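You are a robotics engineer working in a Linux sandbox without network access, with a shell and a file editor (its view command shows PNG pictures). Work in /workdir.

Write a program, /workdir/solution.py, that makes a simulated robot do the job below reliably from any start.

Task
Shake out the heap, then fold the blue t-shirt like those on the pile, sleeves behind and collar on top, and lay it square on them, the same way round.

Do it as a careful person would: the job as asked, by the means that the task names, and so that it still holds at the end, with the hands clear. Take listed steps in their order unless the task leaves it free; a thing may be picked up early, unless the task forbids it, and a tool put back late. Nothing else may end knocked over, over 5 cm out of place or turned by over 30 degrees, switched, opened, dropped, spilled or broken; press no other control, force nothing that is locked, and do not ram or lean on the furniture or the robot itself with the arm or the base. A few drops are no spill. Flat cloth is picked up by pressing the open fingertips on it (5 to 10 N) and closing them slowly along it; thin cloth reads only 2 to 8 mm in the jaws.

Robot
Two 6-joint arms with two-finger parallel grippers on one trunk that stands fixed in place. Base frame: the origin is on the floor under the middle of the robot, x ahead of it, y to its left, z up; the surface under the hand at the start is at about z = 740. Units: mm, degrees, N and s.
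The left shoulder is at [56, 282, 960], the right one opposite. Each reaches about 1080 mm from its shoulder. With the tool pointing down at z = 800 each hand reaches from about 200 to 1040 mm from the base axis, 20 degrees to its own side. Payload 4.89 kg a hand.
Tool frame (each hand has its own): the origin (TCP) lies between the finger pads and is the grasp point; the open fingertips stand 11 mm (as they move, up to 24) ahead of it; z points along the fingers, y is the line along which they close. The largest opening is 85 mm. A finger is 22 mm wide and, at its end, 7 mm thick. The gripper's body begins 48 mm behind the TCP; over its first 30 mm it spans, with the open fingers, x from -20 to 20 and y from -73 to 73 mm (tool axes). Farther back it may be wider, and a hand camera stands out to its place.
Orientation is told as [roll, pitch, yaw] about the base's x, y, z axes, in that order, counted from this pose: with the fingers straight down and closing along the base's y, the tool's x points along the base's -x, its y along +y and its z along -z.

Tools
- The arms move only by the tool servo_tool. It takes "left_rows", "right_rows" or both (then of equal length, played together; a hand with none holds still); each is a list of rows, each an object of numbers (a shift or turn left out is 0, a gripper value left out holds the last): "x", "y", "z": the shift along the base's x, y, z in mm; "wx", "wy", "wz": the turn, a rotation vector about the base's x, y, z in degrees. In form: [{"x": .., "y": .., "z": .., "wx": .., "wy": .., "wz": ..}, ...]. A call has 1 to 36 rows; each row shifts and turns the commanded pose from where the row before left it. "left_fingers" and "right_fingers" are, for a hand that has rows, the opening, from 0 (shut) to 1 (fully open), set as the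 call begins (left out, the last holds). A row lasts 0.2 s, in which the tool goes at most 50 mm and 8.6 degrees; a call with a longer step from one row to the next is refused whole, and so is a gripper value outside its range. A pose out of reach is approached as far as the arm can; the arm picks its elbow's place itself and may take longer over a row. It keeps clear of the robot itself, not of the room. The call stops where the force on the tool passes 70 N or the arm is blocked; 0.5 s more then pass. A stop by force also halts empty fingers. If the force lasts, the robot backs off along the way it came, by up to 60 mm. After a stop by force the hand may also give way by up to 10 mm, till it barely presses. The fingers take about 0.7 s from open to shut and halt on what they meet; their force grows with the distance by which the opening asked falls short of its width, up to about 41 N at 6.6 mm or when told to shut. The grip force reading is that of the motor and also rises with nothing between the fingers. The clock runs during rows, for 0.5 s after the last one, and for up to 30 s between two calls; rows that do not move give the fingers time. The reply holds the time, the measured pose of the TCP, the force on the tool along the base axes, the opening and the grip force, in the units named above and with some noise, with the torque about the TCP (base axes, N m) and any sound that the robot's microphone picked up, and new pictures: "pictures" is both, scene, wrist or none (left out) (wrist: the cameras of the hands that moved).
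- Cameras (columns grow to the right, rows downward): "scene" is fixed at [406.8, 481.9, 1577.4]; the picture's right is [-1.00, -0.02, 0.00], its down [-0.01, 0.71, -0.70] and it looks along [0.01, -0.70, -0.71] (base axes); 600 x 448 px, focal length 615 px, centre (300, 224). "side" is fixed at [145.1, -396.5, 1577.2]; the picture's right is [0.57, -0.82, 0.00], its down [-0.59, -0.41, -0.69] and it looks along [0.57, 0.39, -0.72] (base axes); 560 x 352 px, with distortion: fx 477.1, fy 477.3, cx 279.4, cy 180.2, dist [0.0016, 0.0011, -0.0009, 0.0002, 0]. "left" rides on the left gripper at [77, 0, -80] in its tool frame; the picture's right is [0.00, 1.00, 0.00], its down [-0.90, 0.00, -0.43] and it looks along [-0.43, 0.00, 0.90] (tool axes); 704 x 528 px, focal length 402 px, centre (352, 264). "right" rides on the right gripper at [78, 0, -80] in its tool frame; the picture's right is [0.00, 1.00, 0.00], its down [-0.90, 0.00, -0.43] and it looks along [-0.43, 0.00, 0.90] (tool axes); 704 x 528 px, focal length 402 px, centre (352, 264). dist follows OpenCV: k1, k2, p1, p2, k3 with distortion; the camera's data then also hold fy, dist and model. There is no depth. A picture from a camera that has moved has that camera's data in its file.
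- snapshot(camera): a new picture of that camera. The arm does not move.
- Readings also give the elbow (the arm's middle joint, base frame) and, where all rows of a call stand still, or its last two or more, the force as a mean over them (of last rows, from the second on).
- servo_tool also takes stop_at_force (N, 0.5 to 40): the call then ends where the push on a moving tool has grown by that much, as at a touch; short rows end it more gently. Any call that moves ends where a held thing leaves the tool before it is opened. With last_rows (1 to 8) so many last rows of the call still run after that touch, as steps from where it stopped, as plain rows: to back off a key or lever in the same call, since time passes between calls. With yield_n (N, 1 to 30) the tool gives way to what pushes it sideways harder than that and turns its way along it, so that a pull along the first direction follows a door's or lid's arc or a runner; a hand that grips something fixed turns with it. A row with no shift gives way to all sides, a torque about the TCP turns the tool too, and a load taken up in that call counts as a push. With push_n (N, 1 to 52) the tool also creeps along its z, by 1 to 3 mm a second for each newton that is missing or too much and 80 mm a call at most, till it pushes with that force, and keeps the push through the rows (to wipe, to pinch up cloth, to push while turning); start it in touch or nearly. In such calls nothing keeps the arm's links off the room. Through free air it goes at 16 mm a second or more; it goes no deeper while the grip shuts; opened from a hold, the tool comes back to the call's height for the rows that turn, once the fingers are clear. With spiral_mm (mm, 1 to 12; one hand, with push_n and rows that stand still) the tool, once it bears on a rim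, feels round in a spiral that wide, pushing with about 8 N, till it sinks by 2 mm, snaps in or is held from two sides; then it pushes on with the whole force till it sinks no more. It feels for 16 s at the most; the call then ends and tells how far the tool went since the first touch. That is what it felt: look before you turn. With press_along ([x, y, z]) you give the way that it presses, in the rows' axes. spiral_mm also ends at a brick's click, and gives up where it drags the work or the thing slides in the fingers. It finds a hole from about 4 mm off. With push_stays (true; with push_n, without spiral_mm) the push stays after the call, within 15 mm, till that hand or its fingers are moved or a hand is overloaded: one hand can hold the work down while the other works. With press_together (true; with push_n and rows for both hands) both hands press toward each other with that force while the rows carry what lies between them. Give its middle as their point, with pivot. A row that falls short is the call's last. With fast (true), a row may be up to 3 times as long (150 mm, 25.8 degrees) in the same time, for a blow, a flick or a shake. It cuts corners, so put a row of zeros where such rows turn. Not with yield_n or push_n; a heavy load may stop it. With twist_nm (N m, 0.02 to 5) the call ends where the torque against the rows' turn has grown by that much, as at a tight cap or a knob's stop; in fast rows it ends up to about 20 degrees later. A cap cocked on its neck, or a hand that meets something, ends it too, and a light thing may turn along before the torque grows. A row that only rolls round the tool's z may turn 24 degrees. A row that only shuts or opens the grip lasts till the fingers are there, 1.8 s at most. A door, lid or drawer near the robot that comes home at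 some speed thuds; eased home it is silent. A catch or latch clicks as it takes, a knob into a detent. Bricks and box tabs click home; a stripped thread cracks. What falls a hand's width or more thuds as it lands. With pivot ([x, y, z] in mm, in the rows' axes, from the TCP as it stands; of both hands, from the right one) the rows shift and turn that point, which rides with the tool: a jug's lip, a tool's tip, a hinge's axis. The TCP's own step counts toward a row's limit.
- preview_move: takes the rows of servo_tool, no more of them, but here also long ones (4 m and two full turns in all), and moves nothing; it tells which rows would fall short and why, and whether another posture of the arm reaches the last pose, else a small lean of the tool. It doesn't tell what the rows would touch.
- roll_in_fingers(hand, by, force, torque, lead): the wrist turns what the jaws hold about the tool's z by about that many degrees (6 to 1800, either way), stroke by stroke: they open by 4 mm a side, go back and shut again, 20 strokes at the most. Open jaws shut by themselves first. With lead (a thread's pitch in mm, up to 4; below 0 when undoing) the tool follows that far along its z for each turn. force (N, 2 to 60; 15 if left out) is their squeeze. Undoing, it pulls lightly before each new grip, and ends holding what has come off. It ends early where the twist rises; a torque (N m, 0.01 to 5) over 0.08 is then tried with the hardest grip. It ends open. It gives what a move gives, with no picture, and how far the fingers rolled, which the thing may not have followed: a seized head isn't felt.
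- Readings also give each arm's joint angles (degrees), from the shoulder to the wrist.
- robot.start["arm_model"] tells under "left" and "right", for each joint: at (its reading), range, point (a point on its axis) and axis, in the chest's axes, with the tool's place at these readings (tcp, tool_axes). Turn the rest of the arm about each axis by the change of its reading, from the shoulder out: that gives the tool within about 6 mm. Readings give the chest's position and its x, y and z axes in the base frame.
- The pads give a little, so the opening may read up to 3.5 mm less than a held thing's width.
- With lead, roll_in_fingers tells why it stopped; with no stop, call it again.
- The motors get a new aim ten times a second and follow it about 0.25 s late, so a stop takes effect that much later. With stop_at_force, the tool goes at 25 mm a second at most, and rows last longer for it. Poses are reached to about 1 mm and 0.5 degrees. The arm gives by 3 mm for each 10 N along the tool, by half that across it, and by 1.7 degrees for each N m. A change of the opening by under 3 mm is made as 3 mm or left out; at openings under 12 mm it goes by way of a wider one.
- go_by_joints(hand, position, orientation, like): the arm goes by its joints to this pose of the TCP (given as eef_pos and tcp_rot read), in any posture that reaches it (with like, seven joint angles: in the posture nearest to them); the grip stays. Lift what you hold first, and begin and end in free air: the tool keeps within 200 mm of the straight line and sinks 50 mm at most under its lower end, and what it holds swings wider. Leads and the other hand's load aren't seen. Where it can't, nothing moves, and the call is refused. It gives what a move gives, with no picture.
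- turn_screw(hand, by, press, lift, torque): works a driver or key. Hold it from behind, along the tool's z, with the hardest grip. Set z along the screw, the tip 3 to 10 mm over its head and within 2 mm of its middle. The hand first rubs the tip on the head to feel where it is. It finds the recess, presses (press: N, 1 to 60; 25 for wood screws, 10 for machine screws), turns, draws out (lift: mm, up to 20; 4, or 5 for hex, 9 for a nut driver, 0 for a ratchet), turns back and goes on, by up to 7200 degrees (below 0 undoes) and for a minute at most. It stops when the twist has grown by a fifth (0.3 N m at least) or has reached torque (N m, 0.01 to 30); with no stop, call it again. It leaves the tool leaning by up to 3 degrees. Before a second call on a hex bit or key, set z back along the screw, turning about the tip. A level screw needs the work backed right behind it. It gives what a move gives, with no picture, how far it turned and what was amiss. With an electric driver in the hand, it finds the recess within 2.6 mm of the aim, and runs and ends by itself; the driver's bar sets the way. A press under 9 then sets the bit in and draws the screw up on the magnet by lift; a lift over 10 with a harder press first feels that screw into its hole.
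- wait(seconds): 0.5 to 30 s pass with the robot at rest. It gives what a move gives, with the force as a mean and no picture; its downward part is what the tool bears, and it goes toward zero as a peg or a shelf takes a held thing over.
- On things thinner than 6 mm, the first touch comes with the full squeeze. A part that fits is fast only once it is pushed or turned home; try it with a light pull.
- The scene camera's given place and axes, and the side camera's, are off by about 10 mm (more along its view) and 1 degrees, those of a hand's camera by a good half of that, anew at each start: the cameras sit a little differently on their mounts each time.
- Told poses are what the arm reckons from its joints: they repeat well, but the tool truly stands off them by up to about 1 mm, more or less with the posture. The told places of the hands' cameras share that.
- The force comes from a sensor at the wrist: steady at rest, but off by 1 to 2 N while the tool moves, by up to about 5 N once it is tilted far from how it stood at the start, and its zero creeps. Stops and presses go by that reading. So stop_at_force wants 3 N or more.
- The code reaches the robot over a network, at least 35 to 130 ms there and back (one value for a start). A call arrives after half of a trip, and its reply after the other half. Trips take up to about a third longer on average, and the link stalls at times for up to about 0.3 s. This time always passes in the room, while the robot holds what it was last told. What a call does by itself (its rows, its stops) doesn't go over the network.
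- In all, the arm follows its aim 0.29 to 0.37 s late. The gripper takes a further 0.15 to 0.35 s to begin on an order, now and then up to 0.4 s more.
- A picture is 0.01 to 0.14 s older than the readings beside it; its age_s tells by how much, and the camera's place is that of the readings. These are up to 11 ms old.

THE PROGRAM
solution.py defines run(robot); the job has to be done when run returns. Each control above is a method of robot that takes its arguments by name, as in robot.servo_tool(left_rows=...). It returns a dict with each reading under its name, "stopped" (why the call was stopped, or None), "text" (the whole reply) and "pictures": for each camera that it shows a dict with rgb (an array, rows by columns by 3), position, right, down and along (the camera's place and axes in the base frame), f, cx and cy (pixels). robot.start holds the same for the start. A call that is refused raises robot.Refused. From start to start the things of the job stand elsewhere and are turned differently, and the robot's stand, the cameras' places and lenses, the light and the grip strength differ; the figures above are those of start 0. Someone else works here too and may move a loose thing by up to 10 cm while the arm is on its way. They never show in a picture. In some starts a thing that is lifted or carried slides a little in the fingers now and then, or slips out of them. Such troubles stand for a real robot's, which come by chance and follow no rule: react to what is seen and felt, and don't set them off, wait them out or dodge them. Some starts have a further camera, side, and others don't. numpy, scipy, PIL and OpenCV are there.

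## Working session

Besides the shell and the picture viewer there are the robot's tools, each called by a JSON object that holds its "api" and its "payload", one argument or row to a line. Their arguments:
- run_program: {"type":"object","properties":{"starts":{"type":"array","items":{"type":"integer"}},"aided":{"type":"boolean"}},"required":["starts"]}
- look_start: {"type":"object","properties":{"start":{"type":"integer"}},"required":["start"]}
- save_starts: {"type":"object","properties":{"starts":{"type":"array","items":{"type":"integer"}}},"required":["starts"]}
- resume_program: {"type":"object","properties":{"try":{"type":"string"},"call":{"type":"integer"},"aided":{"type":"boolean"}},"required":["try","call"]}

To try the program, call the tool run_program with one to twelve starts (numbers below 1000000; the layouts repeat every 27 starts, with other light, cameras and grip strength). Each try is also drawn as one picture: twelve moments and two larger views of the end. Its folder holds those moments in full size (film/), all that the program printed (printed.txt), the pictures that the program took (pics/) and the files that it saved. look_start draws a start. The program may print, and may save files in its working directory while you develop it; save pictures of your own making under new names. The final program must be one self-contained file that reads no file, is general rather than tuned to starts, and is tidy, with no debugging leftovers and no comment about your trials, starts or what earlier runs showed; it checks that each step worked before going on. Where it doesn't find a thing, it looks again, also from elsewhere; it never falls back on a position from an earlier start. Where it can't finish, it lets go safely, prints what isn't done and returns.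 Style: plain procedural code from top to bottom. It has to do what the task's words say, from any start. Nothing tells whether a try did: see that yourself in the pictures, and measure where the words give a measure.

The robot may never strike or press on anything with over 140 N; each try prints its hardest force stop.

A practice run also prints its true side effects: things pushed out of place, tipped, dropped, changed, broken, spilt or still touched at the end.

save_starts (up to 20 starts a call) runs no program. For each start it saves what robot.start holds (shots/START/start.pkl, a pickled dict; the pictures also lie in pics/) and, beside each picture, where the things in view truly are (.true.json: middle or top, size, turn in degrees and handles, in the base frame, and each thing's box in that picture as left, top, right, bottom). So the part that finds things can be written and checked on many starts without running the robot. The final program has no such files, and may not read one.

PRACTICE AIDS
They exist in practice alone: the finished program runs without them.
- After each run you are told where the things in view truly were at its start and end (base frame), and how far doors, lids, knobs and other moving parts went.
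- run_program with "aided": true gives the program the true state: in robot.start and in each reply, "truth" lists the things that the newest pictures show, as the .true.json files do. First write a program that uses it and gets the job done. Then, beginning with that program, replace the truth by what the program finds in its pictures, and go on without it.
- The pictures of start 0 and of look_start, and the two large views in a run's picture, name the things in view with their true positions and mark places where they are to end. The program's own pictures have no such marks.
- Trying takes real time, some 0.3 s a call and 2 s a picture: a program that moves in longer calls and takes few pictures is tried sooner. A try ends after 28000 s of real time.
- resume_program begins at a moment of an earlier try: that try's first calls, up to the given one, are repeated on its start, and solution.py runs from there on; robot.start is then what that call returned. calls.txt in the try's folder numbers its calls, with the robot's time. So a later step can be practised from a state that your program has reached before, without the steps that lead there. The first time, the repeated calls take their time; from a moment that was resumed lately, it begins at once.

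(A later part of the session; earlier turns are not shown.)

```bash
cd /workdir/dev; cat steps.py
```

```text
# ---------------------------------------------------------------- handling cloth

def radius(hand, spot):
    return length(spot - SHOULDER[hand])


def x_at(hand, y, distance):
    """The x at which a hand at this y is this far from its shoulder."""
    return SHOULDER[hand][0] + np.sqrt(max(distance ** 2 - (y - SHOULDER[hand][1]) ** 2, 0))


def grip(hand, spot, line, usual):
    """A spot, and a yaw near the usual one that closes the fingers as nearly along a line as lets both tips touch."""
    for change in sorted(range(-90, 91, 5), key=abs):
        yaw = usual + (heading(line) + change - usual) % 180 - 90
        for lean in sorted(range(-40, 51, 2), key=abs):
            R = tool(yaw, lean, unit(spot - SHOULDER[hand]))
            if not overreach(*posture(hand, at(spot, TABLE + 30), R))[:2].any():
                if abs(R[2, 1]) < 0.09:
                    return spot, yaw
                break
    raise Trouble("the cloth lies out of reach")


def check_unmoved(hand, spot):
    """Make sure that the cloth under a hovering hand lies as it did in the last look."""
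    around = np.dstack([*np.mgrid[-45:45:3, -45:45:3], np.zeros((30, 30))]) + at(spot, TABLE + 8)
    colours, seen = sample(take(hand), around)
    for view in state["views"]:
        earlier, shown = sample(view, around)
        both = seen & shown
        if both.sum() > 400 and np.mean((blueness(colours) > 0.22)[both] != (blueness(earlier) > 0.22)[both]) < 0.25:
            return
    raise Missed("the cloth has been moved")


def pinch(grips, width=44, push=7, top=TABLE + 8, hover=140, least=1.0):
    """Press the open fingertips on the cloth at {hand: (spot, yaw)} and close them on at least this thickness."""
    move([{h: (at(spot, top + hover), tool(yaw)) for h, (spot, yaw) in grips.items()}], fingers=width, rest=1)
    for hand, (spot, _) in grips.items():
        check_unmoved(hand, spot)
    move([{h: (at(spot, top + 40), tool(yaw)) for h, (spot, yaw) in grips.items()}])
    for hand in grips:
        touch_down(hand)
    set_fingers(grips, 0, push_n=push, press_along=[0, 0, -1])
    shift(grips, 6 * UP, rest=3)
    if min(map(opening, grips)) < least:
        let_go(grips, [0, 0], width)
        raise Missed("a pinch caught too little cloth")


def pair(right, left, z, yaw=-90, lean=0, way=X):
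    """Poses for both hands at one height, with the same attitude."""
    return {"left": (at(left, z), tool(yaw, lean, way)), "right": (at(right, z), tool(yaw, lean, way))}


def raise_and_stretch(right, way, span, z, yaw=-90):
    """Lift what both hands hold into a line from this place of the right hand, and pull it just taut."""
    goal = pair(right + 20 * way, right + (span - 25) * way, z, yaw)
    if max(position(h)[2] for h in HANDS) < 1000:
        move([{h: (at(0.75 * position(h) + 0.25 * goal[h][0], 1000), attitude(h)) for h in HANDS}, goal])
    else:
        move([goal])
    for step, options in ((55, {"stop_at_force": 3}), (-4, {})):
        move([{h: (position(h) + at(way, 0) * step * sign, attitude(h)) for h, sign in zip(HANDS, (1, -1))}], **options)
    return (position("left") - position("right"))[:2]


def fold_over(grips, point, normal, rise=0.35, lean=0):
    """Carry the pinched spots in arcs to their mirror images across a line, and let go."""
    stops = []
    for t in np.linspace(0, 1, 7)[1:]:
        stops.append({})
        for hand, (spot, yaw) in grips.items():
            distance = 2 * (point - spot) @ normal
            share = t / 2 + (1 - np.cos(np.pi * t)) / 4
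            z = TABLE + 28 + 11 * t + rise * distance * np.sin(np.pi * t)
            stops[-1][hand] = at(spot + share * distance * normal, z), tool(yaw, lean * t, -normal)
    move(stops, step=33)
    let_go(grips, lean * normal, 34 - lean * 0.8)


def retried(step, *arguments):
    """Do a step, up to three times while its grasp misses."""
    for _ in range(2):
        try:
            return step(*arguments)
        except Missed as trouble:
            print("Trying again:", trouble)
    return step(*arguments)


# ---------------------------------------------------------------- shaking out

def tip_to_lift(outline, printed):
    """The wearer's right sleeve where the shirt lies open enough to tell it, else the lobe that sticks out farthest."""
    cloth = filled(outline)
    collar = collar_of(outline) if cloth.sum() * CELL ** 2 > 1.2e5 else None
    if collar:
        side = left_of(collar[1]) * (1 if printed is None else -1)
        tip = outline[(outline @ side).argmax()]
        if (tip - collar[0]) @ side > 280 > (collar[0] - tip) @ collar[1]:
            return tip, -side
    reach = length(outline - centre_of(cloth))
    lobe = (reach > reach.max() - 20) & (length(outline - outline[reach.argmax()]) < 70)
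    tip = nearest(outline, outline[lobe].mean(0))
    return tip, unit(centre_of(cloth) - tip)


def holding():
    return [h for h in HANDS if 1 < opening(h) < 15]


def put_down():
    """Empty the hands. A hanging shirt is lowered so that its held end sticks out toward the right hand."""
    carrier = [h for h in holding() if h == "left" or position(h)[2] > 850][:1]
    for hand in sorted(set(HANDS) - set(carrier)):
        set_fingers([hand], 50)
        shift([hand], max(1000 - position(hand)[2], 1) * UP)
        park([hand])
    for hand in carrier:
        end = np.maximum(state["near corner"] + [170, 110], [450, -300])
        over = end + [50, 230]
        stops = ((position(hand), max(position(hand)[2], 1100)), (over, 1400), (over, 1030), (end, 775))
        try:
            move([{hand: (at(spot, z), tool(-45))} for spot, z in stops])
        finally:
            let_go([hand], [0, 0], 50)
        park([hand])


def lift_by_tip(spots):
    """Take the shirt up by a tip with the right hand and shake it out. The left hand fetches a tip that lies too far."""
    tip, inward = tip_to_lift(*find_shirt(spots))
    hand = "right" if radius("right", tip) < 1000 else "left"
    park([h for h in HANDS if h != hand])
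    pinch({hand: grip(hand, tip + 13 * inward, inward, -45)}, width=50, top=TABLE + 20, hover=190)
    if hand == "left":
        put_down()
        raise Missed("the tip lay beyond the right hand's reach")
    over = state["near corner"] + [300, 380]
    way = unit(over - SHOULDER["right"])
    over = SHOULDER["right"] + way * min(radius("right", over), 745)
    move([{"right": (at(position("right"), 1000), attitude("right"))},
          {"right": (at(over, 1400), tool(heading(way), 50, way))},
          {"right": (at(over, 1690), tool(heading(way), 90, way))}])
    shake(["right"], 120, 3)


def sight_lowest_corner(spot, azimuth, distance):
    """Look sideways at the hanging shirt. Gives the camera's place and its lowest corner as seen from there."""
    R = tool(azimuth, 66, toward(azimuth))
    move([{"left": (spot - distance * R[:, 2], R)}], fingers=85, rest=2)
    view = take("left")
    eye = camera(view)[0]
    across, heights = np.arange(-170, 170, CELL), np.arange(1400, 790, -CELL)
    points = at(spot, 0) + across[:, None] * at(left_of(toward(azimuth)), 0) + heights[:, None, None] * UP
    colours, seen = sample(view, points)
    found = patches(grown(grown(seen & (blueness(colours) > 0.33), -2), 2), 1500)
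    if not found:
        raise Trouble("nothing hangs from the hand")
    rows, columns = np.nonzero(found[0])
    return eye, points[rows.max(), int(columns[rows >= rows.max() - 3].mean())]


def catch_lowest_corner():
    """With the left hand, take the corner of the shirt that hangs lowest."""
    corner = position("right") - 735 * UP
    distance = radius("left", corner[:2])
    azimuth = heading(corner[:2] - SHOULDER["left"]) - np.degrees(np.arccos(min((distance + 25000 / distance) / 780, 1)))
    eye, corner = sight_lowest_corner(corner, azimuth - 35, 300)
    other_eye, other = sight_lowest_corner(corner + 22 * UP, azimuth, 190)
    shares = np.linalg.lstsq(np.stack([corner - eye, other_eye - other], 1), other_eye - eye, rcond=None)[0]
    sighted, corner = eye + shares[0] * (corner - eye), other_eye + shares[1] * (other - other_eye)
    if length(corner - sighted) > 20:
        raise Missed("the two views disagree about the lowest corner")
    R = attitude("left")
    move([{"left": (corner + at(ahead * toward(azimuth), up), R)} for ahead, up in ((-130, 35), (9, 19))], step=35)
    set_fingers(["left"], 0)
    if opening("left") < 1:
        set_fingers(["left"], 85)
        shift(["left"], -200 * R[:, 2])
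        raise Missed("the lowest corner was not caught")


def lay_diagonally():
    """Stretch the shirt between its two corners and draw it out on the table; the right hand lets go."""
    span = length(position("left") - position("right")) + 15
    front, y = state["near corner"] + [50, 40]
    right = np.array([max(front, x_at("right", y, 315)), y])
    way = unit(np.array([max(1.2 * (y + 230), 0, x_at("left", y + span, 315) - right[0]), span]))
    line = raise_and_stretch(right + 240 * X, way, span, 1330)
    stops = ((330, 1300), (330, 1200), (0, 870), (0, 830))
    move([pair(right - x * left_of(way), right - x * left_of(way) + line, z) for x, z in stops])
    let_go(["right"], [0, 0], 50)
    return right + 200 * way - 240 * left_of(way), way


# ---------------------------------------------------------------- folding

def check_folded(box, proper_length):
    """Make sure that a folded shirt is about as wide as the pile, about this long, and without loose ends."""
    if abs(box["width"] - state["pile"]["width"] + 5) > 25 or abs(box["length"] - proper_length) > 25:
        raise Trouble(f"a fold came out {box['width']:.0f} by {box['length']:.0f} mm")
    if overhang(box["outline"], box) > 20:
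        raise Trouble("cloth sticks out of a fold")
    return box


def lay_face_up(spot, way):
    """The left hand holds a hem corner. Add the shoulder of that side, and spread the shirt toward the robot."""
    outline, _ = find_shirt({"right": spot}, again=0)
    collar = collar_of(outline, turn(UP, -125)[:2, :2] @ way)
    if collar is None:
        raise Trouble("the shirt has not fallen open")
    middle, out = collar
    shoulder = nearest(outline, middle + (state["pile"]["width"] / 2 - 2) * left_of(out) - 32 * out)
    pinch({"right": grip("right", shoulder - 20 * out, left_of(out), -45)})
    front, y = state["near corner"] + [0, 85]
    end = min(np.clip(760, front + 400, front + 500), x_at("left", y + 580, 895) - 65)
    start = max(end - 440, 320)
    line = raise_and_stretch(np.array([start + 60, y]), toward(80), 610, 1310)
    shake(HANDS, 60, 2)
    stops = ((start, 1280), (start + 40, 1190), (end - 20, 790), (end, 772))
    move([pair(np.array([x, y]), [x, y] + line, z, -85) for x, z in stops], step=35)
    let_go(["left"], [0, 0], 50)


def lay_face_down():
    """The right hand holds a shoulder. Add the hem below it, and lay the shirt over with that side folded in."""
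    shoulder = position("right")[:2]
    outline, printed = find_shirt({"left": shoulder + [-150, 480]}, again=0)
    if printed is None:
        raise Trouble("the shirt does not lie face up")
    near, far = outline[(outline @ [-1, 1.2]).argmax()], outline[(outline @ [1, 1.2]).argmax()]
    if not 250 < length(far - near) < 520:
        raise Trouble("the hem does not lie open")
    way = unit(far - near)
    hem = nearest(outline, far - (208 - state["pile"]["width"] / 2) * way)
    pinch({"left": grip("left", hem - 24 * left_of(way), way, -90)}, least=2.6)
    span = length(position("left") - position("right"))
    front, side = state["near corner"]
    y = np.clip(-330, side + 15, side + 90)
    end = np.clip(max(x_at("right", y, 410), x_at("left", y + span, 410)), front + 25, front + 130)
    start = min(end + 535, x_at("right", y, 1015), x_at("left", y + span, 1015))
    line = raise_and_stretch(np.array([min(shoulder[0], 760), y]), Y, span, 1330)
    shake(HANDS, 60, 2)
    stops = ((start, 1290, 55), (start, 1235, 55), (end + 55, 800, 40), (end, 770, 40))
    move([pair(np.array([x, y]), [x, y] + line, z, lean=lean) for x, z, lean in stops], step=35)
    let_go(HANDS, [-45, 0])
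    return np.array([end - 10, y - 55])


def fold_far_side(corner):
    """Fold the far sleeve and the far side in, so that the collar ends in the middle."""
    outline, _ = find_shirt({"left": corner + [190, 560], "right": corner + [230, 160]})
    point, axis, miss = line_through(edge_facing(outline, -X))
    axis *= -np.sign(axis[1])
    collar = collar_of(outline, axis)
    if collar is None or miss > 10:
        raise Trouble("the first fold does not lie straight")
    away = left_of(axis)
    below, beside = (collar[0] - outline) @ axis, (outline - point) @ away
    sleeve, hem = outline[beside.argmax()], outline[(beside + below).argmax()]
    neck, width = point + axis * ((collar[0] - point) @ axis), state["pile"]["width"]
    top = neck + (14 + np.clip(2 * (collar[0] - neck) @ away, width - 22, width - 6)) * away
    bottom = neck + (14 + width - 4) * away - below.max() * axis
    grips = {"left": grip("left", hem + 20 * (axis - away), away, -90), "right": grip("right", sleeve - 17 * away, away, -30)}
    pinch(grips)
    fold_over(grips, top, left_of(unit(bottom - top)))
    return collar[0], axis


def fold_hem(collar, axis):
    """Fold the hem up to just under the collar, by both its corners where the right hand reaches one."""
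    outline, _ = find_shirt({"left": collar - 540 * axis, "right": collar - 140 * axis})
    strip = check_folded(box_of(outline, axis), 2 * state["pile"]["length"] - 20)
    axis = strip["axis"]
    foot, beside = strip["foot"], 100 * left_of(axis)
    if radius("right", foot + beside) < max(radius("left", foot + beside + 600 * axis) - 10, 920):
        beside = -beside
    spots = {"left": foot + beside, "right": foot - beside} if radius("right", foot - beside) < 1050 else {"left": foot}
    grips = {h: grip(h, nearest(outline, spot) + 14 * axis, axis, 0) for h, spot in spots.items()}
    if len(grips) == 1:
        park(["right"])
    pinch(grips, width=56, push=12, top=TABLE + 14, least=2.6)
    fold = foot + (strip["length"] - state["pile"]["length"] - 20) * axis
    fold_over(grips, fold, axis, 0.35 if len(grips) > 1 else 0.22, 15)
    return fold + 200 * axis, axis


# ---------------------------------------------------------------- stacking

def find_package(spot, axis):
    """Measure the folded shirt, which lies near this spot with its collar this way."""
    outline, _ = find_shirt({"left": spot + [-60, 330], "right": spot})
    return check_folded(box_of(outline, axis), state["pile"]["length"])


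def way_to_draw(pile, package):
    """The shortest shift of the pile after which both hands can work over it."""
    beside = -left_of(pile["axis"])
    others = cv2.convexHull(package["outline"].astype(np.float32))
    for cramped, stretched, margin in ((450, 1000, 10), (410, 1010, 10), (370, 1020, 10), (300, 1040, -40)):
        for distance in range(0, 700, 10):
            for angle in sorted(range(-30, 31, 3), key=abs):
                offset = distance * toward(heading(beside) + angle)
                foot, moved = pile["foot"] + offset, pile["outline"][::5] + offset
                if (radius("right", foot + 327 * pile["axis"] + 90 * beside) < stretched
                        and radius("left", foot - 90 * beside) > cramped
                        and moved[:, 0].min() > min(state["near corner"][0] + margin, pile["outline"][:, 0].min() - 1)
                        and moved[:, 0].max() < state["far corner"][0] - 50
                        and max(cv2.pointPolygonTest(others, tuple(p), True) for p in moved) < -40):
                    return offset
    raise Trouble("there is no room to bring the pile within reach")


def draw_pile(offset):
    """Press on the middle of the bare pile and draw it over the table."""
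    if length(offset) < 15:
        return
    pile = state["pile"]
    spot, yaw = grip("left", middle_of(pile), pile["axis"], -90)
    move([{"left": (at(spot, PILE_TOP + z), tool(yaw))} for z in (160, 40)], fingers=43)
    touch_down("left")
    set_fingers(["left"], 43, push_n=25)
    shift(["left"], at(offset, 0), step=14, push_n=25)
    shift(["left"], 130 * UP, fingers=52)
    state["pile"] = find_pile(middle_of(pile) + offset, pile["axis"])


def astride(spot, face, z, lean=0):
    """Poses for both hands on the folded edge of a package whose front looks in this direction when it hangs."""
    return pair(spot - 90 * left_of(face), spot + 90 * left_of(face), z, heading(face) - 90, lean, face)


def lay_package(spot, axis):
    """Hang the folded shirt from its folded edge, turn it, and lay it face up on the pile."""
    package = find_package(spot, axis)
    front, edge = -package["axis"], package["foot"] + 8 * package["axis"]
    pinch({h: grip(h, p[:2], front, heading(front) - 90) for h, (p, _) in astride(edge, front, 0).items()},
          width=56, push=12, top=TABLE + 20, least=2.6)
    foot, axis = state["pile"]["foot"], state["pile"]["axis"]
    stops = [astride(edge - back * front, front, TABLE + z) for back, z in ((5, 75), (100, 245), (210, 430))]
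    for share in (1 / 3, 2 / 3, 1):
        spot = (1 - share) * (edge - 210 * front) + share * (foot + 250 * axis)
        face = toward(heading(front) + share * angle_between(front, axis))
        stops.append(astride(spot, face, PILE_TOP + 400, 30 * share))
    move(stops, step=35)
    stops = ((327, 390, 45), (327, 340, 45), (67, 78, 40), (7, 36, 40))
    move([astride(foot + ahead * axis, axis, PILE_TOP + z, lean) for ahead, z, lean in stops], step=30)
    if len(holding()) < 2:
        raise Trouble("the folded shirt has slipped out of a hand")
    let_go(HANDS, -50 * axis)
    park(HANDS)


def stack(spot, axis):
    """Bring the pile within reach, and lay the folded shirt square on it."""
    package = find_package(spot, axis)
    state["pile"] = find_pile(middle_of(state["pile"]), state["pile"]["axis"])
    state.setdefault("home", state["pile"])
    state["stacking"] = True
    draw_pile(way_to_draw(state["pile"], package))
    retried(lay_package, spot, axis)
    pile = state["pile"]
    if overhang(find_pile(middle_of(pile), pile["axis"], PILE_TOP + 12)["outline"], pile) > 25:
        raise Trouble("the shirt does not lie square on the pile")


def take_off_pile():
    """Pick the shirt up from on or beside the pile."""
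    pile = state["pile"]
    state["views"] = look({"left": middle_of(pile), "right": middle_of(pile) - 400 * Y})
    depths = ndimage.distance_transform_edt(cloth_in(state["views"], [TABLE + 20])[0] & ~filled(pile["outline"]))
    spot = spots_of(np.unravel_index(depths.argmax(), depths.shape))
    if depths.max() * CELL < 45:
        spot = pile["foot"] + 70 * pile["axis"]
    park(["left"])
    pinch({"right": grip("right", spot, pile["axis"], -45)}, top=PILE_TOP + 45)


def push_pile_home():
    """Push the pile back by its sides, along lines through its middle, with the fingertips just over the table."""
    for pushes_left in range(4, -1, -1):
        pile, home = state["pile"], state["home"]
        axis, twist = pile["axis"], angle_between(pile["axis"], home["axis"])
        middle = pile["foot"] + axis * home["length"] / 2
        offset = middle_of(home) - middle
        if length(offset) < 28 or not pushes_left:
            break
        normal = max((axis, -axis, left_of(axis), -left_of(axis)), key=lambda side: side @ offset)
        depth, slant = (home["length"] + 20, 0) if abs(normal @ axis) > 0.5 else (home["width"], 0.4)
        way = normal + np.clip(offset @ left_of(normal) / (offset @ normal), -slant, slant) * left_of(normal)
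        lever, twisting = -depth / 2 * way - 17 * normal, turn(UP, twist)
        spot, goal = middle + lever, middle + (offset @ normal) * way + twisting[:2, :2] @ lever
        R = tool((heading(normal) + 135) % 180 - 135, 28, normal)
        move([{"left": (at(spot - 35 * normal, TABLE + z), R)} for z in (190, 110)], fingers=85)
        if not shift(["left"], -91 * UP, stop_at_force=8):
            move([{"left": (at(spot, TABLE + 19), R)}, {"left": (at(goal, TABLE + 19), twisting @ R)}], step=16)
        move([{"left": (position("left") + at(-25 * normal, up), attitude("left"))} for up in (0, 130)])
        state["pile"] = find_pile(middle_of(home), home["axis"], PILE_TOP + 12)
    if length(offset) > 40 or abs(twist) > 20:
        raise Trouble("the pile is not back in its place")


# ---------------------------------------------------------------- the job

def start_over():
    """Put the shirt down on the free part of the table and the pile in its place. Gives where to look for the shirt."""
    if state["stacking"] and not holding():
        retried(take_off_pile)
    put_down()
    if state["stacking"]:
        draw_pile(middle_of(state["home"]) - middle_of(state["pile"]))
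        state["stacking"] = False
    return {"left": state["near corner"] + [280, 680], "right": state["near corner"] + [280, 220]}


def fold_and_stack():
    """Take the shirt from its heap to the top of the pile, beginning anew where a step fails."""
    heap = find_things()
    for attempt in range(ATTEMPTS):
        try:
            retried(lift_by_tip, start_over() if attempt else {"right": heap})
            retried(catch_lowest_corner)
            retried(lay_face_up, *lay_diagonally())
            corner = retried(lay_face_down)
            collar, axis = retried(fold_far_side, corner)
            spot, axis = retried(fold_hem, collar, axis)
            return stack(spot, axis)
        except Trouble as trouble:
            print("An attempt failed:", trouble)
    raise Trouble("the shirt does not lie folded and square on the pile")


def tidy_up():
    """Leave the hands empty and the pile in its place."""
    put_down()
    if "home" in state:
        push_pile_home()


def run(robot):
    state.clear()
    state.update(robot=robot, reading=robot.start, stacking=False)
    for step in (fold_and_stack, tidy_up, put_down):
        try:
            step()
        except Trouble as trouble:
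            print("Not done:", trouble)
```

```bash
cd /workdir/dev; cat see.py shape.py dbg.py; cat res.py b2.py; cat dry.py fake.py
```

```text
# ---------------------------------------------------------------- pictures

def take(hand):
    """A picture of a hand's camera, with the parts of it that the robot itself does not cover."""
    picture = state["robot"].snapshot(camera=hand)["pictures"][hand]
    view = {"hand": hand, "rgb": cv2.GaussianBlur(picture["rgb"].astype(np.float32), (0, 0), 0.7),
            "eye": np.array(picture["position"]), "axes": np.stack([picture[k] for k in ("right", "down", "along")], 1),
            "f": picture["f"], "centre": np.array([picture["cx"], picture["cy"]]) - 0.5}
    free = np.zeros(view["rgb"].shape[:2], np.uint8)
    free[3:305, 3:-3] = 1
    free[305:-3, 250:440] = opening(hand) > 80
    for arm in HANDS:
        links = posture(arm, position(arm), attitude(arm))[1]
        for k in range(3, 6) if arm == hand else range(7):
            pixels, depths = project(view, np.linspace(*links[k], 12))
            for pixel, depth in zip(pixels[depths > 120], depths[depths > 120]):
                cv2.circle(free, tuple(map(int, pixel)), int(view["f"] * (55 if k in (0, 6) else 85) / depth), 0, -1)
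    view["free"] = free
    return view


def camera(view):
    """Where the camera stood and how, with its mount's error taken out."""
    error = state["mount"][view["hand"]]
    return view["eye"] + view["axes"] @ error[:3], view["axes"] @ turn(error[3:], 1)


def project(view, points):
    eye, axes = camera(view)
    local = (points - eye) @ axes
    return view["centre"] + view["f"] * local[..., :2] / np.maximum(local[..., 2:], 1), local[..., 2]


def sample(view, points):
    """The colours that a view shows at a grid of points, and which of the points it shows."""
    pixels = project(view, points)[0].astype(np.float32)
    colours = cv2.remap(view["rgb"], pixels, None, cv2.INTER_LINEAR) + 3
    return colours / state["white"][view["hand"]], cv2.remap(view["free"], pixels, None, cv2.INTER_NEAREST) > 0


def blueness(colours):
    return (colours[..., 2] - colours[..., 0]) / (colours[..., 2] + colours[..., 0])


def white_of(views):
    """The table's colour in one camera: the commonest pale tint in front of the robot."""
    ahead = np.dstack([*np.mgrid[250:950:7, -250:550:8], np.full((100, 100), TABLE)])
    pixels = np.concatenate([colours[seen] for colours, seen in (sample(view, ahead) for view in views)])
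    tints = blueness(pixels)
    weights, bins = np.histogram(tints, 100, (-0.25, 0.25), weights=pixels[:, 0] ** 4)
    alike = pixels[abs(tints - bins[ndimage.uniform_filter1d(weights, 3).argmax()]) < 0.012]
    return np.median(alike[alike[:, 1] >= np.median(alike[:, 1])], 0)


def spots_of(cells):
    return np.array([GRID[0][0], GRID[1][0]]) + CELL * np.asarray(cells, float)


def cells_of(spots):
    return np.rint((spots - spots_of([0, 0])) / CELL).astype(np.int32)


def top_view(views, z):
    """The plane at height z, each cell from the view that looks down on it most steeply, and the cells seen."""
    points = np.dstack([*np.meshgrid(*GRID, indexing="ij"), np.full((len(GRID[0]), len(GRID[1])), z)])
    colours, best = np.ones(points.shape, np.float32), np.full(points.shape[:2], 1.6)
    for view in views:
        shown, seen = sample(view, points)
        slant = np.hypot(GRID[0][:, None] - view["eye"][0], GRID[1] - view["eye"][1]) / (view["eye"][2] - z)
        better = seen & (slant < best)
        colours[better], best[better] = shown[better], slant[better]
    return colours, best < 1.6


def grown(mask, radius):
    """A mask widened by this radius, or narrowed where it is below zero."""
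    disc = cv2.getStructuringElement(cv2.MORPH_ELLIPSE, (2 * int(abs(radius) / CELL) + 1,) * 2)
    return (cv2.dilate if radius > 0 else cv2.erode)(mask.astype(np.uint8), disc) > 0


def patches(mask, least=0.0):
    """The connected parts of a mask that cover at least this many square mm, largest first."""
    _, labels, stats, _ = cv2.connectedComponentsWithStats(mask.astype(np.uint8), connectivity=4)
    areas = stats[1:, cv2.CC_STAT_AREA] * CELL ** 2
    return [labels == k + 1 for k in np.argsort(-areas)[:4] if areas[k] >= least]


def filled(outline):
    mask = np.zeros((len(GRID[0]), len(GRID[1])), np.uint8)
    return cv2.fillPoly(mask, [cells_of(outline)[:, ::-1].copy()], 1) > 0


def outline_of(mask):
    """The border of a patch, counter-clockwise, as points 2 mm apart."""
    contour = cv2.findContours(mask.astype(np.uint8), cv2.RETR_EXTERNAL, cv2.CHAIN_APPROX_NONE)[0][0]
    points = ndimage.gaussian_filter1d(spots_of(contour[:, 0, ::-1]), 1.2, axis=0, mode="wrap")
    if cv2.contourArea(points.astype(np.float32), oriented=True) < 0:
        points = points[::-1]
    points = np.vstack([points, points[:1]])
    run = np.concatenate([[0], np.cumsum(length(np.diff(points, axis=0)))])
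    return np.stack([np.interp(np.arange(0, run[-1], 2.0), run, points[:, k]) for k in range(2)], 1)


def vantage(hand, spot, height, yaw):
    """A pose from which the hand's camera looks down on a spot, as steeply as the arm can."""
    home = SHOULDER[hand] * [1, 0.7] + 360 * X
    upright = tool(yaw)
    sight = upright @ unit(np.array([-0.21, 0.0, 1.0]))
    for share in np.linspace(0, 1, 41):
        eye = at(spot + share * (home - spot), TABLE + height)
        R = Rotation.align_vectors([at(spot, TABLE) - eye], [sight])[0].as_matrix() @ upright
        if not overreach(*posture(hand, eye - R @ CAMERA_AT, R)).any():
            break
    return eye - R @ CAMERA_AT, R


def look(spots, height=600, yaw=-90):
    """Pictures from above of {hand: spot}."""
    move([{h: vantage(h, spot, height, yaw) for h, spot in spots.items()}], fingers=85, rest=1)
    return [take(h) for h in spots]


# ---------------------------------------------------------------- the table

def rough_table(views):
    """The table top's front, right, back and left edge, to a centimetre or two."""
    colours, seen = top_view(views, TABLE)
    light = colours[..., 1]
    pale = seen & (abs(blueness(cv2.blur(colours, (3, 3)))) < 0.04) & (light > 0.3)
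    pale &= light > 0.8 * ndimage.grey_closing(light, 9)
    top = patches(grown(grown(pale, -10), 10), 2e5)
    if not top or top[0][-1].any() or top[0][:, -1].any():
        raise Trouble("the table cannot be made out")
    return np.array([axis[top[0].sum(1 - k) * CELL > 60][[0, -1]] for k, axis in enumerate(GRID)]).T.ravel()


def edge_pixels(view, edges, side):
    """Where a view from over the table shows one of its edges: a step in tint at the walls, else in brightness."""
    axis, outward = side % 2, 1 if side > 1 else -1
    steps, stations = np.arange(-32, 32, 0.5), np.arange(edges[1 - axis] + 40, edges[3 - axis] - 40, 3.0)
    points = np.full((len(stations), len(steps), 3), TABLE)
    points[..., axis], points[..., 1 - axis] = edges[side] + outward * steps, stations[:, None]
    colours, seen = sample(view, points)
    colours = cv2.GaussianBlur(colours, (0, 0), 2)
    change = np.gradient(blueness(colours) / 0.004 if side > 1 else -colours[..., 1] / 0.012, axis=1)
    index, found = np.arange(len(stations)), change[:, 16:-16].argmax(1) + 16
    bare = np.maximum.accumulate(abs(blueness(colours)), axis=1)[index, found - 14] < 0.08
    good = seen.all(1) & bare & (change[index, found] > 1) & ((view["eye"][axis] - edges[side]) * outward < 0)
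    return project(view, points[index, found][good][::4])[0]


def fit_table(views, edges):
    """Fit the table's edges, and the errors of both cameras' mounts, to the edges in all views."""
    marks = [(view, side, edge_pixels(view, edges, side)) for view in views for side in range(4)]

    def misfit(guess):
        state["mount"] = {"left": guess[:6], "right": guess[6:12]}
        misses = [guess[:12] / np.tile([5, 5, 12, 0.6, 0.6, 0.6], 2), (guess[12:16] - edges) / 30, guess[16:]]
        for view, side, pixels in marks:
            if len(pixels) > 4:
                eye, axes = camera(view)
                ways = np.insert((pixels - view["centre"]) / view["f"], 2, 1, axis=1) @ axes.T
                depths = (TABLE - eye[2]) / ways[:, 2]
                spots = (eye + ways * depths[:, None]) @ turn(UP, guess[16])
                misses.append((spots[:, side % 2] - guess[12 + side]) * view["f"] / depths)
        return np.concatenate(misses)

    start = np.concatenate([state["mount"]["left"], state["mount"]["right"], edges, [0]])
    best = least_squares(misfit, start, loss="soft_l1", x_scale="jac", max_nfev=25).x
    misfit(best)
    return best[12:16]


def survey_table(x):
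    """Find the table, looking from this far ahead, and use its edges to calibrate the hands' cameras."""
    state.update({"far corner": np.full(2, 1e4), "mount": {h: np.zeros(6) for h in HANDS}, "white": {h: 1.0 for h in HANDS}})
    views = []
    for lean in (0, 22):
        move([{"left": (np.array([x, 330, 1400.0]), tool(0, lean, Y)),
               "right": (np.array([x, -170, 1400.0]), tool(0, lean / 2, Y))}], fingers=85, rest=1)
        views += [take(h) for h in HANDS]
    state["white"] = {h: white_of([view for view in views if view["hand"] == h]) for h in HANDS}
    edges = rough_table(views)
    state["far corner"] = edges[2:]
    spots = {"left": edges[:2] + [200, 780], "right": edges[:2] + [200, 150]}
    for height, yaw in ((620, 80), (330, 110), (330, 20), (330, -110), (620, -80)):
        views += look(spots, height, yaw)
    fit_table(views, edges)
    edges = fit_table(views, rough_table(views))
    state["near corner"], state["far corner"] = edges[:2], edges[2:]
    return views


# ---------------------------------------------------------------- shapes

def cloth_in(views, heights):
    """Cloth on or beside the table that fills the space between these heights; its print; and the cells seen."""
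    room = filled(np.array([[0, state["near corner"][1] - 90], [state["far corner"][0] - 8, state["near corner"][1] - 90],
                            state["far corner"] - 8, [0, state["far corner"][1] - 8]]))
    cloth = room
    for z in heights:
        colours, seen = top_view(views, z)
        blue = seen & (blueness(colours) > 0.22)
        printed = ndimage.binary_fill_holes(blue) & seen & ~blue
        cloth = cloth & (blue | printed)
    return grown(grown(cloth, -3), 3), printed, seen | ~room


def corners_of(outline):
    """The indices of an outline's sharp outer corners."""
    before, after = outline - np.roll(outline, 6, 0), np.roll(outline, -6, 0) - outline
    bend = angle_between(before.T, after.T)
    return np.flatnonzero((bend > 25) & (bend == ndimage.maximum_filter1d(bend, 11, mode="wrap")))


def collar_of(outline, facing=None):
    """The middle between the collar's two points, and the direction in which the collar faces; None if none shows."""
    best, found = 3.0, None
    corners = corners_of(outline)
    for first in corners:
        for count in (corners - first) % len(outline):
            if 60 < count < 115:
                arc = np.roll(outline, -first, 0)[:count + 1]
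                middle, width = (arc[0] + arc[-1]) / 2, length(arc[-1] - arc[0])
                out = -left_of(unit(arc[-1] - arc[0]))
                bow = 1 - ((arc - middle) @ left_of(out) / (width / 2)) ** 2
                depth = (middle - arc) @ out @ bow / (bow @ bow)
                score = np.hypot.reduce([(width - 156) / 12, (depth - 27) / 6, np.std((middle - arc) @ out - depth * bow) / 2.5,
                                         0 if facing is None else length(out - facing) / 0.3])
                if score < best:
                    best, found = score, (middle, out)
    return found


def box_of(outline, axis):
    """A folded garment's rectangle: the middle of its foot, its axis from there to the collar, its width and length."""
    for _ in range(3):
        along, beside = outline @ axis, outline @ left_of(axis)
        share = (along - along.min()) / np.ptp(along)
        sides = [(share > 0.12) & (share < 0.75) & (sign * (beside - beside.mean()) > 0) for sign in (1, -1)]
        axis = unit(axis + left_of(axis) * np.mean([np.polyfit(along[k], beside[k], 1)[0] for k in sides]))
    along, beside = outline @ axis, outline @ left_of(axis)
    left, right = (np.median(beside[k]) for k in sides)
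    foot = np.median(along[(share < 0.5) & (abs(beside - (left + right) / 2) < 0.38 * (left - right))])
    return {"foot": foot * axis + (left + right) / 2 * left_of(axis), "axis": axis, "width": left - right,
            "length": along.max() - foot, "outline": outline}


def middle_of(box):
    return box["foot"] + box["axis"] * box["length"] / 2


def overhang(outline, box):
    """How far an outline reaches beyond a rectangle at most."""
    local = (outline - middle_of(box)) @ np.stack([box["axis"], left_of(box["axis"])], 1)
    return (abs(local) - [box["length"] / 2, box["width"] / 2]).max()


def centre_of(mask):
    return spots_of(np.argwhere(mask).mean(0))


def nearest(outline, spot):
    return outline[length(outline - spot).argmin()]


def line_through(points):
    """The straight line that most of these points lie on: a point, the direction, and the typical miss."""
    fit = cv2.fitLine(points.astype(np.float32), cv2.DIST_WELSCH, 6, 0.01, 0.001).ravel().astype(float)
    return fit[2:], fit[:2], np.percentile(abs((points - fit[2:]) @ left_of(fit[:2])), 70)


def edge_facing(outline, direction):
    """The points of an outline at which it faces this direction, to within 25 degrees."""
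    return outline[unit((np.roll(outline, -6, 0) - np.roll(outline, 6, 0))) @ left_of(direction) > 0.9]


# ---------------------------------------------------------------- finding the shirts

def look_closely(spots, heights, pick, again=2):
    """Look down on {hand: spot}, and again where a picked patch of cloth runs out of sight. Gives it and its print."""
    views = []
    for _ in range(again + 1):
        views += look(spots)
        cloth, printed, seen = cloth_in(views, heights)
        patch = pick(cloth)
        hidden = patches(grown(patch, 6) & ~seen, 120)
        if not hidden:
            break
        spot = centre_of(hidden[0])
        spots = {h: spot + other - nearest(np.array([*spots.values()]), spot) for h, other in spots.items()}
    state["views"] = views
    return patch, printed & patch


def find_shirt(spots, again=2):
    """The outline of the loose shirt, and where its print shows (None if it does not)."""
    def pick(cloth):
        found = patches(cloth & ~grown(filled(state["pile"]["outline"]), 10), 2e4)
        if not found:
            raise Trouble("the shirt is not where it was expected")
        return found[0]

    patch, printed = look_closely(spots, [TABLE + 4], pick, again)
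    return outline_of(patch), centre_of(printed) if printed.sum() * CELL ** 2 > 2000 else None


def find_pile(spot, axis=None, top=PILE_TOP):
    """Measure the pile, which stands near this spot."""
    def pick(cloth):
        found = patches(cloth, 5e4)
        if not found:
            raise Trouble("the pile is not where it was expected")
        return min(found, key=lambda patch: length(centre_of(patch) - spot))
< truncated lines 315-350 >
...ding", "views")}
class Logged:
    def __init__(s, robot):
        s.r = robot; s.n = 0; s.k = 0; s.start = robot.start; s.Refused = robot.Refused
    def note(s, r, tag):
        s.n += 1
        log("#%d" % s.n, tag, "t=%.1f real=%.0f" % (r["time_s"], time.time() - T0), "STOP " + r["stopped"][:90] if r.get("stopped") else "")
        for h in HANDS:
            log("    ", h, r[h + "_eef_pos"], r[h + "_tcp_rot"], "F", r[h + "_contact_force"], "w", r[h + "_gripper_width"], r[h + "_finger_force"], r[h + "_joint angles"])
        extra = [l for l in r.get("text", "").split("\n") if not l.startswith(("time_s", "left", "right", "chest", "stopped in row"))]
        if extra: log("     text", " | ".join(extra)[:400])
        return r
    def servo_tool(s, **a): return s.note(s.r.servo_tool(**a), where())
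    def wait(s, **a): return s.note(s.r.wait(**a), where())
    def snapshot(s, camera):
        r = s.r.snapshot(camera=camera); s.n += 1; s.k += 1
        name = "v_%03d_%s" % (s.k, camera)
        pickle.dump(dict(r["pictures"][camera], truth=r.get("truth"), where=where(), state=keep(), reading={k: v for k, v in state["reading"].items() if k != "pictures"}), open(name + ".pkl", "wb"))
        log("#%d" % s.n, "snap", name, where(), shirt_truth(r))
        return r
PICS = []
def draw(marks=()):
    name, im, a = PICS[-1]
    for p, d in marks:
        q = [tuple(int(v) for v in (np.array(im.shape[1::-1]) - 1 - (cells_of(np.asarray(x)[:2]) - a)[::-1])) for x in (p - d, p + d)]
        cv2.line(im, *q, (0, 0, 255), 2)
    cv2.imwrite(name, im)
_inspect = look_closely
def inspect_logged(spots, heights, pick, again=2):
    patch, printed = _inspect(spots, heights, pick, again)
    col, seen = top_view(state["views"], heights[-1])
    im = np.clip(col[..., ::-1] * 190, 0, 255).astype(np.uint8); im[~seen] = 90
    im[patch & ~grown(patch, -2)] = (0, 255, 0)
    a = np.maximum(cells_of(state["near corner"] - [120, 60]), 0); b = cells_of(state["far corner"])
    im = np.ascontiguousarray(im[a[0]:b[0], a[1]:b[1]][::-1, ::-1])
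    w = where()
    cv2.putText(im, "%d %s" % (len(PICS), w[-60:]), (3, 14), 0, 0.45, (0, 0, 255), 1)
    PICS.append(("top_%02d.png" % len(PICS), im, a)); draw()
    log("INSPECT", len(PICS) - 1, w, "area", int(patch.sum() * 4), "print", int(printed.sum() * 4), "views", len(state["views"]))
    return patch, printed
look_closely = inspect_logged
_pinch = pinch
def pinch(grips, *a, **k):
    draw([(s, 20 * toward(y + 90)) for s, y in grips.values()])
    log("PINCH", {h: (np.round(s).tolist(), round(y)) for h, (s, y) in grips.items()})
    return _pinch(grips, *a, **k)
_box_of = box_of
def box_of(*a):
    b = _box_of(*a)
    log("BOX", where(), "foot", b["foot"], "mid", middle_of(b), "axis %.1f w %.0f l %.0f" % (heading(b["axis"]), b["width"], b["length"]))
    return b
_run = run
def run(robot):
    _run(Logged(robot))
def side_views(tag):
    pile = state["pile"]; m = middle_of(pile); ax = pile["axis"]
    for d, dist, z in ((left_of(ax), 330, 880),):
        eye = at(m - dist * d, z); sight = unit(at(m, 790) - eye)
        R0 = tool(heading(d) + 180); R = Rotation.align_vectors([sight], [R0 @ unit(np.array([-0.43, 0, 0.9]))])[0].as_matrix() @ R0
        R0 = tool(heading(d)); R = Rotation.align_vectors([sight], [R0 @ unit(np.array([-0.43, 0, 0.9]))])[0].as_matrix() @ R0
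        try:
            move([{"right": (eye - R @ CAMERA_AT + 60 * UP, R)}], fingers=85, rest=1)
        except Trouble as t: log("side view", t)
        cv2.imwrite("side_%s_%d.png" % (tag, z), take("right")["rgb"][..., ::-1])
    park(["right"])
_push_pile = push_pile_home
def push_pile_home():
    side_views("a")
    _push_pile()
_overhang = overhang
def overhang(o, b):
    r = _overhang(o, b); log("OVERHANG", where(), r); return r
_print = print
def print(*a):
    log("PRINT", *a); _print("t=%.0f" % state["reading"]["time_s"], *a)
"""res.py RUNDIR CALL body.py: build a solution.py that restores the program's state as of that call and runs body()"""
import sys,re,pickle,base64,subprocess
run,call,body=sys.argv[1],int(sys.argv[2]),sys.argv[3]
name=None
for l in open('/workdir/runs/%s/log.txt'%run):
    m=re.match(r'#(\d+) snap (\S+)',l)
    if m:
        name=m.group(2)
        if int(m.group(1))>=call: break
st=pickle.load(open('/workdir/runs/%s/%s.pkl'%(run,name),'rb'))['state']
open('_r.py','w').write('''
import base64
def run(robot):
    state.clear(); state.update(pickle.loads(base64.b64decode(%r)))
    state.update(robot=Logged(robot), reading=robot.start); state.setdefault("stacking", False)
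    try: body()
    except Trouble as t: print("TROUBLE", t)
def shot(name, cam="scene"):
    cv2.imwrite(name + ".png", np.uint8(state["robot"].r.snapshot(camera=cam)["pictures"][cam]["rgb"][..., ::-1]))
'''%base64.b64encode(pickle.dumps(st)))
subprocess.run(['sh','mk.sh','dbg.py','_r.py',body]); print('state of',name)
def note(name, cams=("scene", "left", "right")):
    ims = []
    for c in cams:
        r = state["robot"].r.snapshot(camera=c); ims.append(cv2.resize(np.uint8(r["pictures"][c]["rgb"][..., ::-1]), (600, 448)))
        if c != "scene": pickle.dump(dict(r["pictures"][c], truth=r.get("truth"), where=name, state=keep(), reading={k: v for k, v in state["reading"].items() if k != "pictures"}), open("w_%s_%s.pkl" % (name, c), "wb"))
        for t in r.get("truth") or []:
            if "own_corners" in t: T = t
    cv2.imwrite(name + ".png", np.hstack(ims))
    try:
        o = np.array(T["own_corners"]); print(name, "hem %.0f" % length(o[0] - o[1]), "own", o.tolist(), "neck", T["neck"], "hands", position("left"), position("right"))
    except NameError: print(name, "no truth")
def body():
    package = find_package(np.array([445.0, -190.0]), -Y)
    front, edge = -package["axis"], package["foot"] + 8 * package["axis"]
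    pinch({h: grip(h, p[:2], front, heading(front) - 90) for h, (p, _) in astride(edge, front, 0).items()},
          width=56, push=12, top=TABLE + 20, least=2.6)
    foot, axis = state["pile"]["foot"], state["pile"]["axis"]
    note("h0")
    stops = [astride(edge - back * front, front, TABLE + z) for back, z in ((5, 75), (100, 245), (210, 430))]
    move(stops[:2], step=35); note("h1"); move(stops[2:], step=35, rest=3); note("h2"); stops = []
    for share in (1 / 3, 2 / 3, 1):
        spot = (1 - share) * (edge - 210 * front) + share * (foot + 250 * axis)
        face = toward(heading(front) + share * angle_between(front, axis))
        stops.append(astride(spot, face, PILE_TOP + 400, 30 * share))
    move(stops, step=35, rest=3); note("h3")
    stops = ((327, 390, 45), (327, 340, 45), (200, 210, 42), (67, 78, 40), (7, 36, 40))
    stops = [astride(foot + ahead * axis, axis, PILE_TOP + z, lean) for ahead, z, lean in stops]
    move(stops[:3], step=30); note("h4"); move(stops[3:], step=30); note("h5")
    let_go(HANDS, -50 * axis); park(HANDS)
    pile = state["pile"]
    print(overhang(find_pile(middle_of(pile), pile["axis"], PILE_TOP + 12)["outline"], pile)); note("h6")
"""dry run of the whole program with made-up outlines"""
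from off import *
from fake import Fake
import inspect as insp, time
def shirt():
    half=[(78,0),(120,35),(365,165),(270,275),(228,255),(235,670)]
    notch=[(l,27*(1-(l/78)**2)) for l in np.linspace(-78,78,13)[1:-1]]
    return np.array([(-l,s) for l,s in half[::-1]]+notch+half,float)   # +l: B side
def one(s,loud=False):
    g=load('motion','see','shape','steps'); st=g['state']; c=np.array(LAY[s],float)
    toward,left_of,unit,heading,filled,position=(g[k] for k in 'toward left_of unit heading filled position'.split())
    W=dict(pile=np.array(PILE[s][:2],float),pa=toward(PILE[s][2]+90),stage='heap')
    def place(P,origin,out,flip=1): return origin+P[:,:1]*flip*left_of(out)-P[:,1:]*out
    def folded(L,w=135): return np.array([(-w,L),(-w,35),(-78,0)]+[(l,27*(1-(l/78)**2)) for l in np.linspace(-78,78,13)[1:-1]]+[(78,0),(w,35),(w,L)],float)
    def half(point,normal):
        return (np.dstack(np.meshgrid(*g['GRID'],indexing='ij'))-point)@normal>0
    def inspect(spots,heights,pick,again=2):
        g['look'](spots); who=[f.function for f in insp.stack(0)]
        cloth=filled(place(folded(351),W['pile']+175*W['pa'],W['pa'])); pr=cloth&False
        if 'lift_by_tip' in who:
            m=c+[270,390]; cloth|=filled(np.array([m+105*toward(a) for a in range(0,360,20)]))|filled(m+np.array([(0,-50),(-60,-140),(-100,-120),(-50,0)]))
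        elif 'lay_face_up' in who:
            spot,way=W['A']; A=spot-200*way+310*left_of(way); out=toward(heading(way)-131)
            cloth|=filled(place(shirt(),A+160*out+348*left_of(out),out))&half(A,-left_of(way))
        elif 'lay_face_down' in who:
            S=position('right')[:2]; m=filled(place(shirt(),S+[-138,-60],-g['Y'])); cloth|=m; pr=m
        elif 'fold_far_side' in who:
            e=W['e']; cloth|=filled(place(shirt(),e+[138,0],-g['Y']))&half(e,g['X'])
        elif 'fold_hem' in who: cloth|=filled(place(folded(670,138),W['e']+[138,0],-g['Y']))
        elif 'find_shirt' in who:
            cloth|=filled(place(folded(352,138),W['e']+[138,0],-g['Y'])) if 'up' not in W else filled(place(folded(355,138),W['up'][0]+355*W['up'][1],W['up'][1]))
        st['views']=[]
        p=pick(cloth); return p,pr&p
    def wrap(name,after=None,before=None):
        f=g[name]
        def w(*a,**k):
            if before: before(*a)
            r=f(*a,**k)
            if after: after(r,*a)
            return r
        g[name]=w
    def sight(spot,az,d):
        R=g['tool'](az,66,toward(az)); g['move']([{'left':(spot-d*R[:,2],R)}],fingers=85,rest=2)
        return position('left'),position('right')-[0,0,755]
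    g.update(look_closely=inspect,take=lambda h:{'hand':h},white_of=lambda v:1,rough_table=lambda v:np.r_[c,c+[700,1220]],fit_table=lambda v,e:e,check_unmoved=lambda *a:0,sight_lowest_corner=sight)
    def ft():
        g['survey_table'](380); st['pile']=g['find_pile'](W['pile']); return c+[270,390]
    g['find_things']=ft
    wrap('lay_diagonally',lambda r:W.update(A=r)); wrap('lay_face_down',lambda r:W.update(e=r))
    wrap('lay_package',lambda r,p,axis:W.update(up=(p*0-999,axis)))
    wrap('draw_pile',None,lambda o:(W.update(pile=W['pile']+o),print('  draw',o.round())))
    fp=g['find_pile']
    def find_pile(spot,*a):
        fr=insp.stack(0)[1]
        if fr.function=='push_pile_home':
            L=fr.frame.f_locals; W['pile']=W['pile']+(L['offset']@L['normal'])*L['way']; print('  push',(L['offset']@L['normal']*L['way']).round())
        return fp(spot,*a)
    g['find_pile']=find_pile
    gr=g['grip']
    def grip(h,spot,line,usual):
        r=gr(h,spot,line,usual); ch=(r[1]+90-heading(line)+90)%180-90
        if abs(ch)>12: print('  grip turned',round(ch),h,spot.round(),insp.stack(0)[1].function)
        return r
    g['grip']=grip
    rs=g['raise_and_stretch']
    def ras(right,way,span,*a): f.taut=span; return rs(right,way,span,*a)
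    g['raise_and_stretch']=ras
    f=Fake(g,loud=loud); print('layout',s,c,PILE[s]); t=time.time(); g['run'](f); print('  sim %.0f s, cpu %.0f'%(f.t,time.time()-t))
if __name__=='__main__':
    a=sys.argv[1:]; loud='v' in a; a=[int(x) for x in a if x!='v']
    for s in a or LAY: one(s,loud)
"""Kinematic stand-in for dry runs of the motion code."""
import sys, numpy as np, os
from scipy.spatial.transform import Rotation as Rot
DOWN = np.diag([-1.0, 1.0, -1.0]); M = np.diag([1.0, -1, 1])
def roll(h, p, R):
    if h == "right": p, R = M @ p, M @ R @ M
    a = R[:, 2]; w = p - 242 * a - [60, 420, 960]
    out = np.sqrt(max(w[0] ** 2 + w[1] ** 2 - 134 ** 2, 1)); sw = np.arctan2(w[1], w[0]) + np.arctan2(134, out)
    side = np.array([-np.sin(sw), np.cos(sw), 0]); link = np.cross(a, side); link /= np.linalg.norm(link)
    return np.degrees(np.arctan2(np.cross(link, R[:, 0]) @ a, -link @ R[:, 0])), np.degrees(np.arccos(a @ side))
class Fake:
    class Refused(Exception): pass
    def __init__(s, g, L=(600, 270, 1050), R=(600, -270, 1050), loud=False):
        s.p = {"left": np.array(L, float), "right": np.array(R, float)}; s.R = {h: DOWN.copy() for h in s.p}; s.w = {h: 85.0 for h in s.p}; s.t = 0; s.g = g; s.loud = loud
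        s.start = s.read(); s.floor = 767; s.taut = 770
    def read(s, stopped=None):
        r = dict(time_s=s.t, stopped=stopped, text="", pictures={})
        for h in s.p:
            r[h + "_eef_pos"] = s.p[h].round(1).tolist(); r[h + "_tcp_rot"] = Rot.from_matrix(s.R[h] @ DOWN).as_euler("xyz", degrees=True).round(2).tolist()
            r[h + "_contact_force"] = [0, 0, 0]; r[h + "_gripper_width"] = s.w[h]; r[h + "_finger_force"] = 0
        return r
    def wait(s, seconds): s.t += seconds; return s.read()
    def servo_tool(s, **a):
        import inspect
        n = max(len(a.get(h + "_rows", [])) for h in s.p); assert 1 <= n <= 36
        worst = np.array([0, 999, 999, 0, 0, 0, 0.]); stopped = None
        for h in s.p:
            if h + "_fingers" in a: s.w[h] = max(4, 85 * a[h + "_fingers"])
        for i in range(n):
            for h in s.p:
                if h + "_rows" in a:
                    r = a[h + "_rows"][i]; d = np.array([r.get(k, 0) for k in "xyz"]); w = np.array([r.get("w" + k, 0) for k in "xyz"])
                    k = 3 if a.get("fast") else 1
                    assert np.linalg.norm(d) <= 50 * k and np.linalg.norm(w) <= 8.6 * k
                    s.p[h] = s.p[h] + d; s.R[h] = Rot.from_rotvec(w, degrees=True).as_matrix() @ s.R[h]
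                    if "stop_at_force" in a and d[2] < -5 and s.p[h][2] < s.floor: s.p[h][2] = s.floor; stopped = "changed by as much"
            if a.get("stop_at_force", 9) < 4 and np.linalg.norm(s.p["left"] - s.p["right"]) > s.taut:
                e = s.p["left"] - s.p["right"]; e *= (1 - s.taut / np.linalg.norm(e)) / 2; s.p["left"] -= e; s.p["right"] += e; stopped = "changed by as much"
            q = {h: s.g["posture"](h, s.p[h], s.R[h]) for h in s.p}; ro = {h: roll(h, s.p[h], s.R[h]) for h in s.p}
            worst = np.array([max(worst[0], *(q[h][0] for h in q)), min(worst[1], *(q[h][0] for h in q)), min(worst[2], s.g["gaps"](q["left"][1], q["right"][1]).min()), max(worst[3], *(abs(ro[h][0]) for h in q)),
                              max(worst[4], *(abs(ro[h][1] - 90) for h in q)), max(worst[5], *(s.g["overreach"](*q[h])[3:5].max() for h in q)), max(worst[6], *(s.g["overreach"](*q[h])[2] for h in q))])
            s.t += 0.2
            if stopped: break
        s.t += 0.5
        r = s.read(stopped)
        bad = [k for k, b in zip("far near gap roll flat wall low".split(), [worst[0] > 810, worst[1] < 185, worst[2] < 98, worst[3] > 170, worst[4] > 75, worst[5] > 12, worst[6] > 12]) if b]
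        if bad or s.loud:
            print("  %5.1f n=%2d" % (s.t, n), "/".join(f.function for f in inspect.stack(0)[2:6][::-1]), worst.round().astype(int).tolist(), *(str(np.round(r[h + k]).astype(int).tolist()) for h in s.p for k in ("_eef_pos", "_tcp_rot")), *bad)
        return r
```

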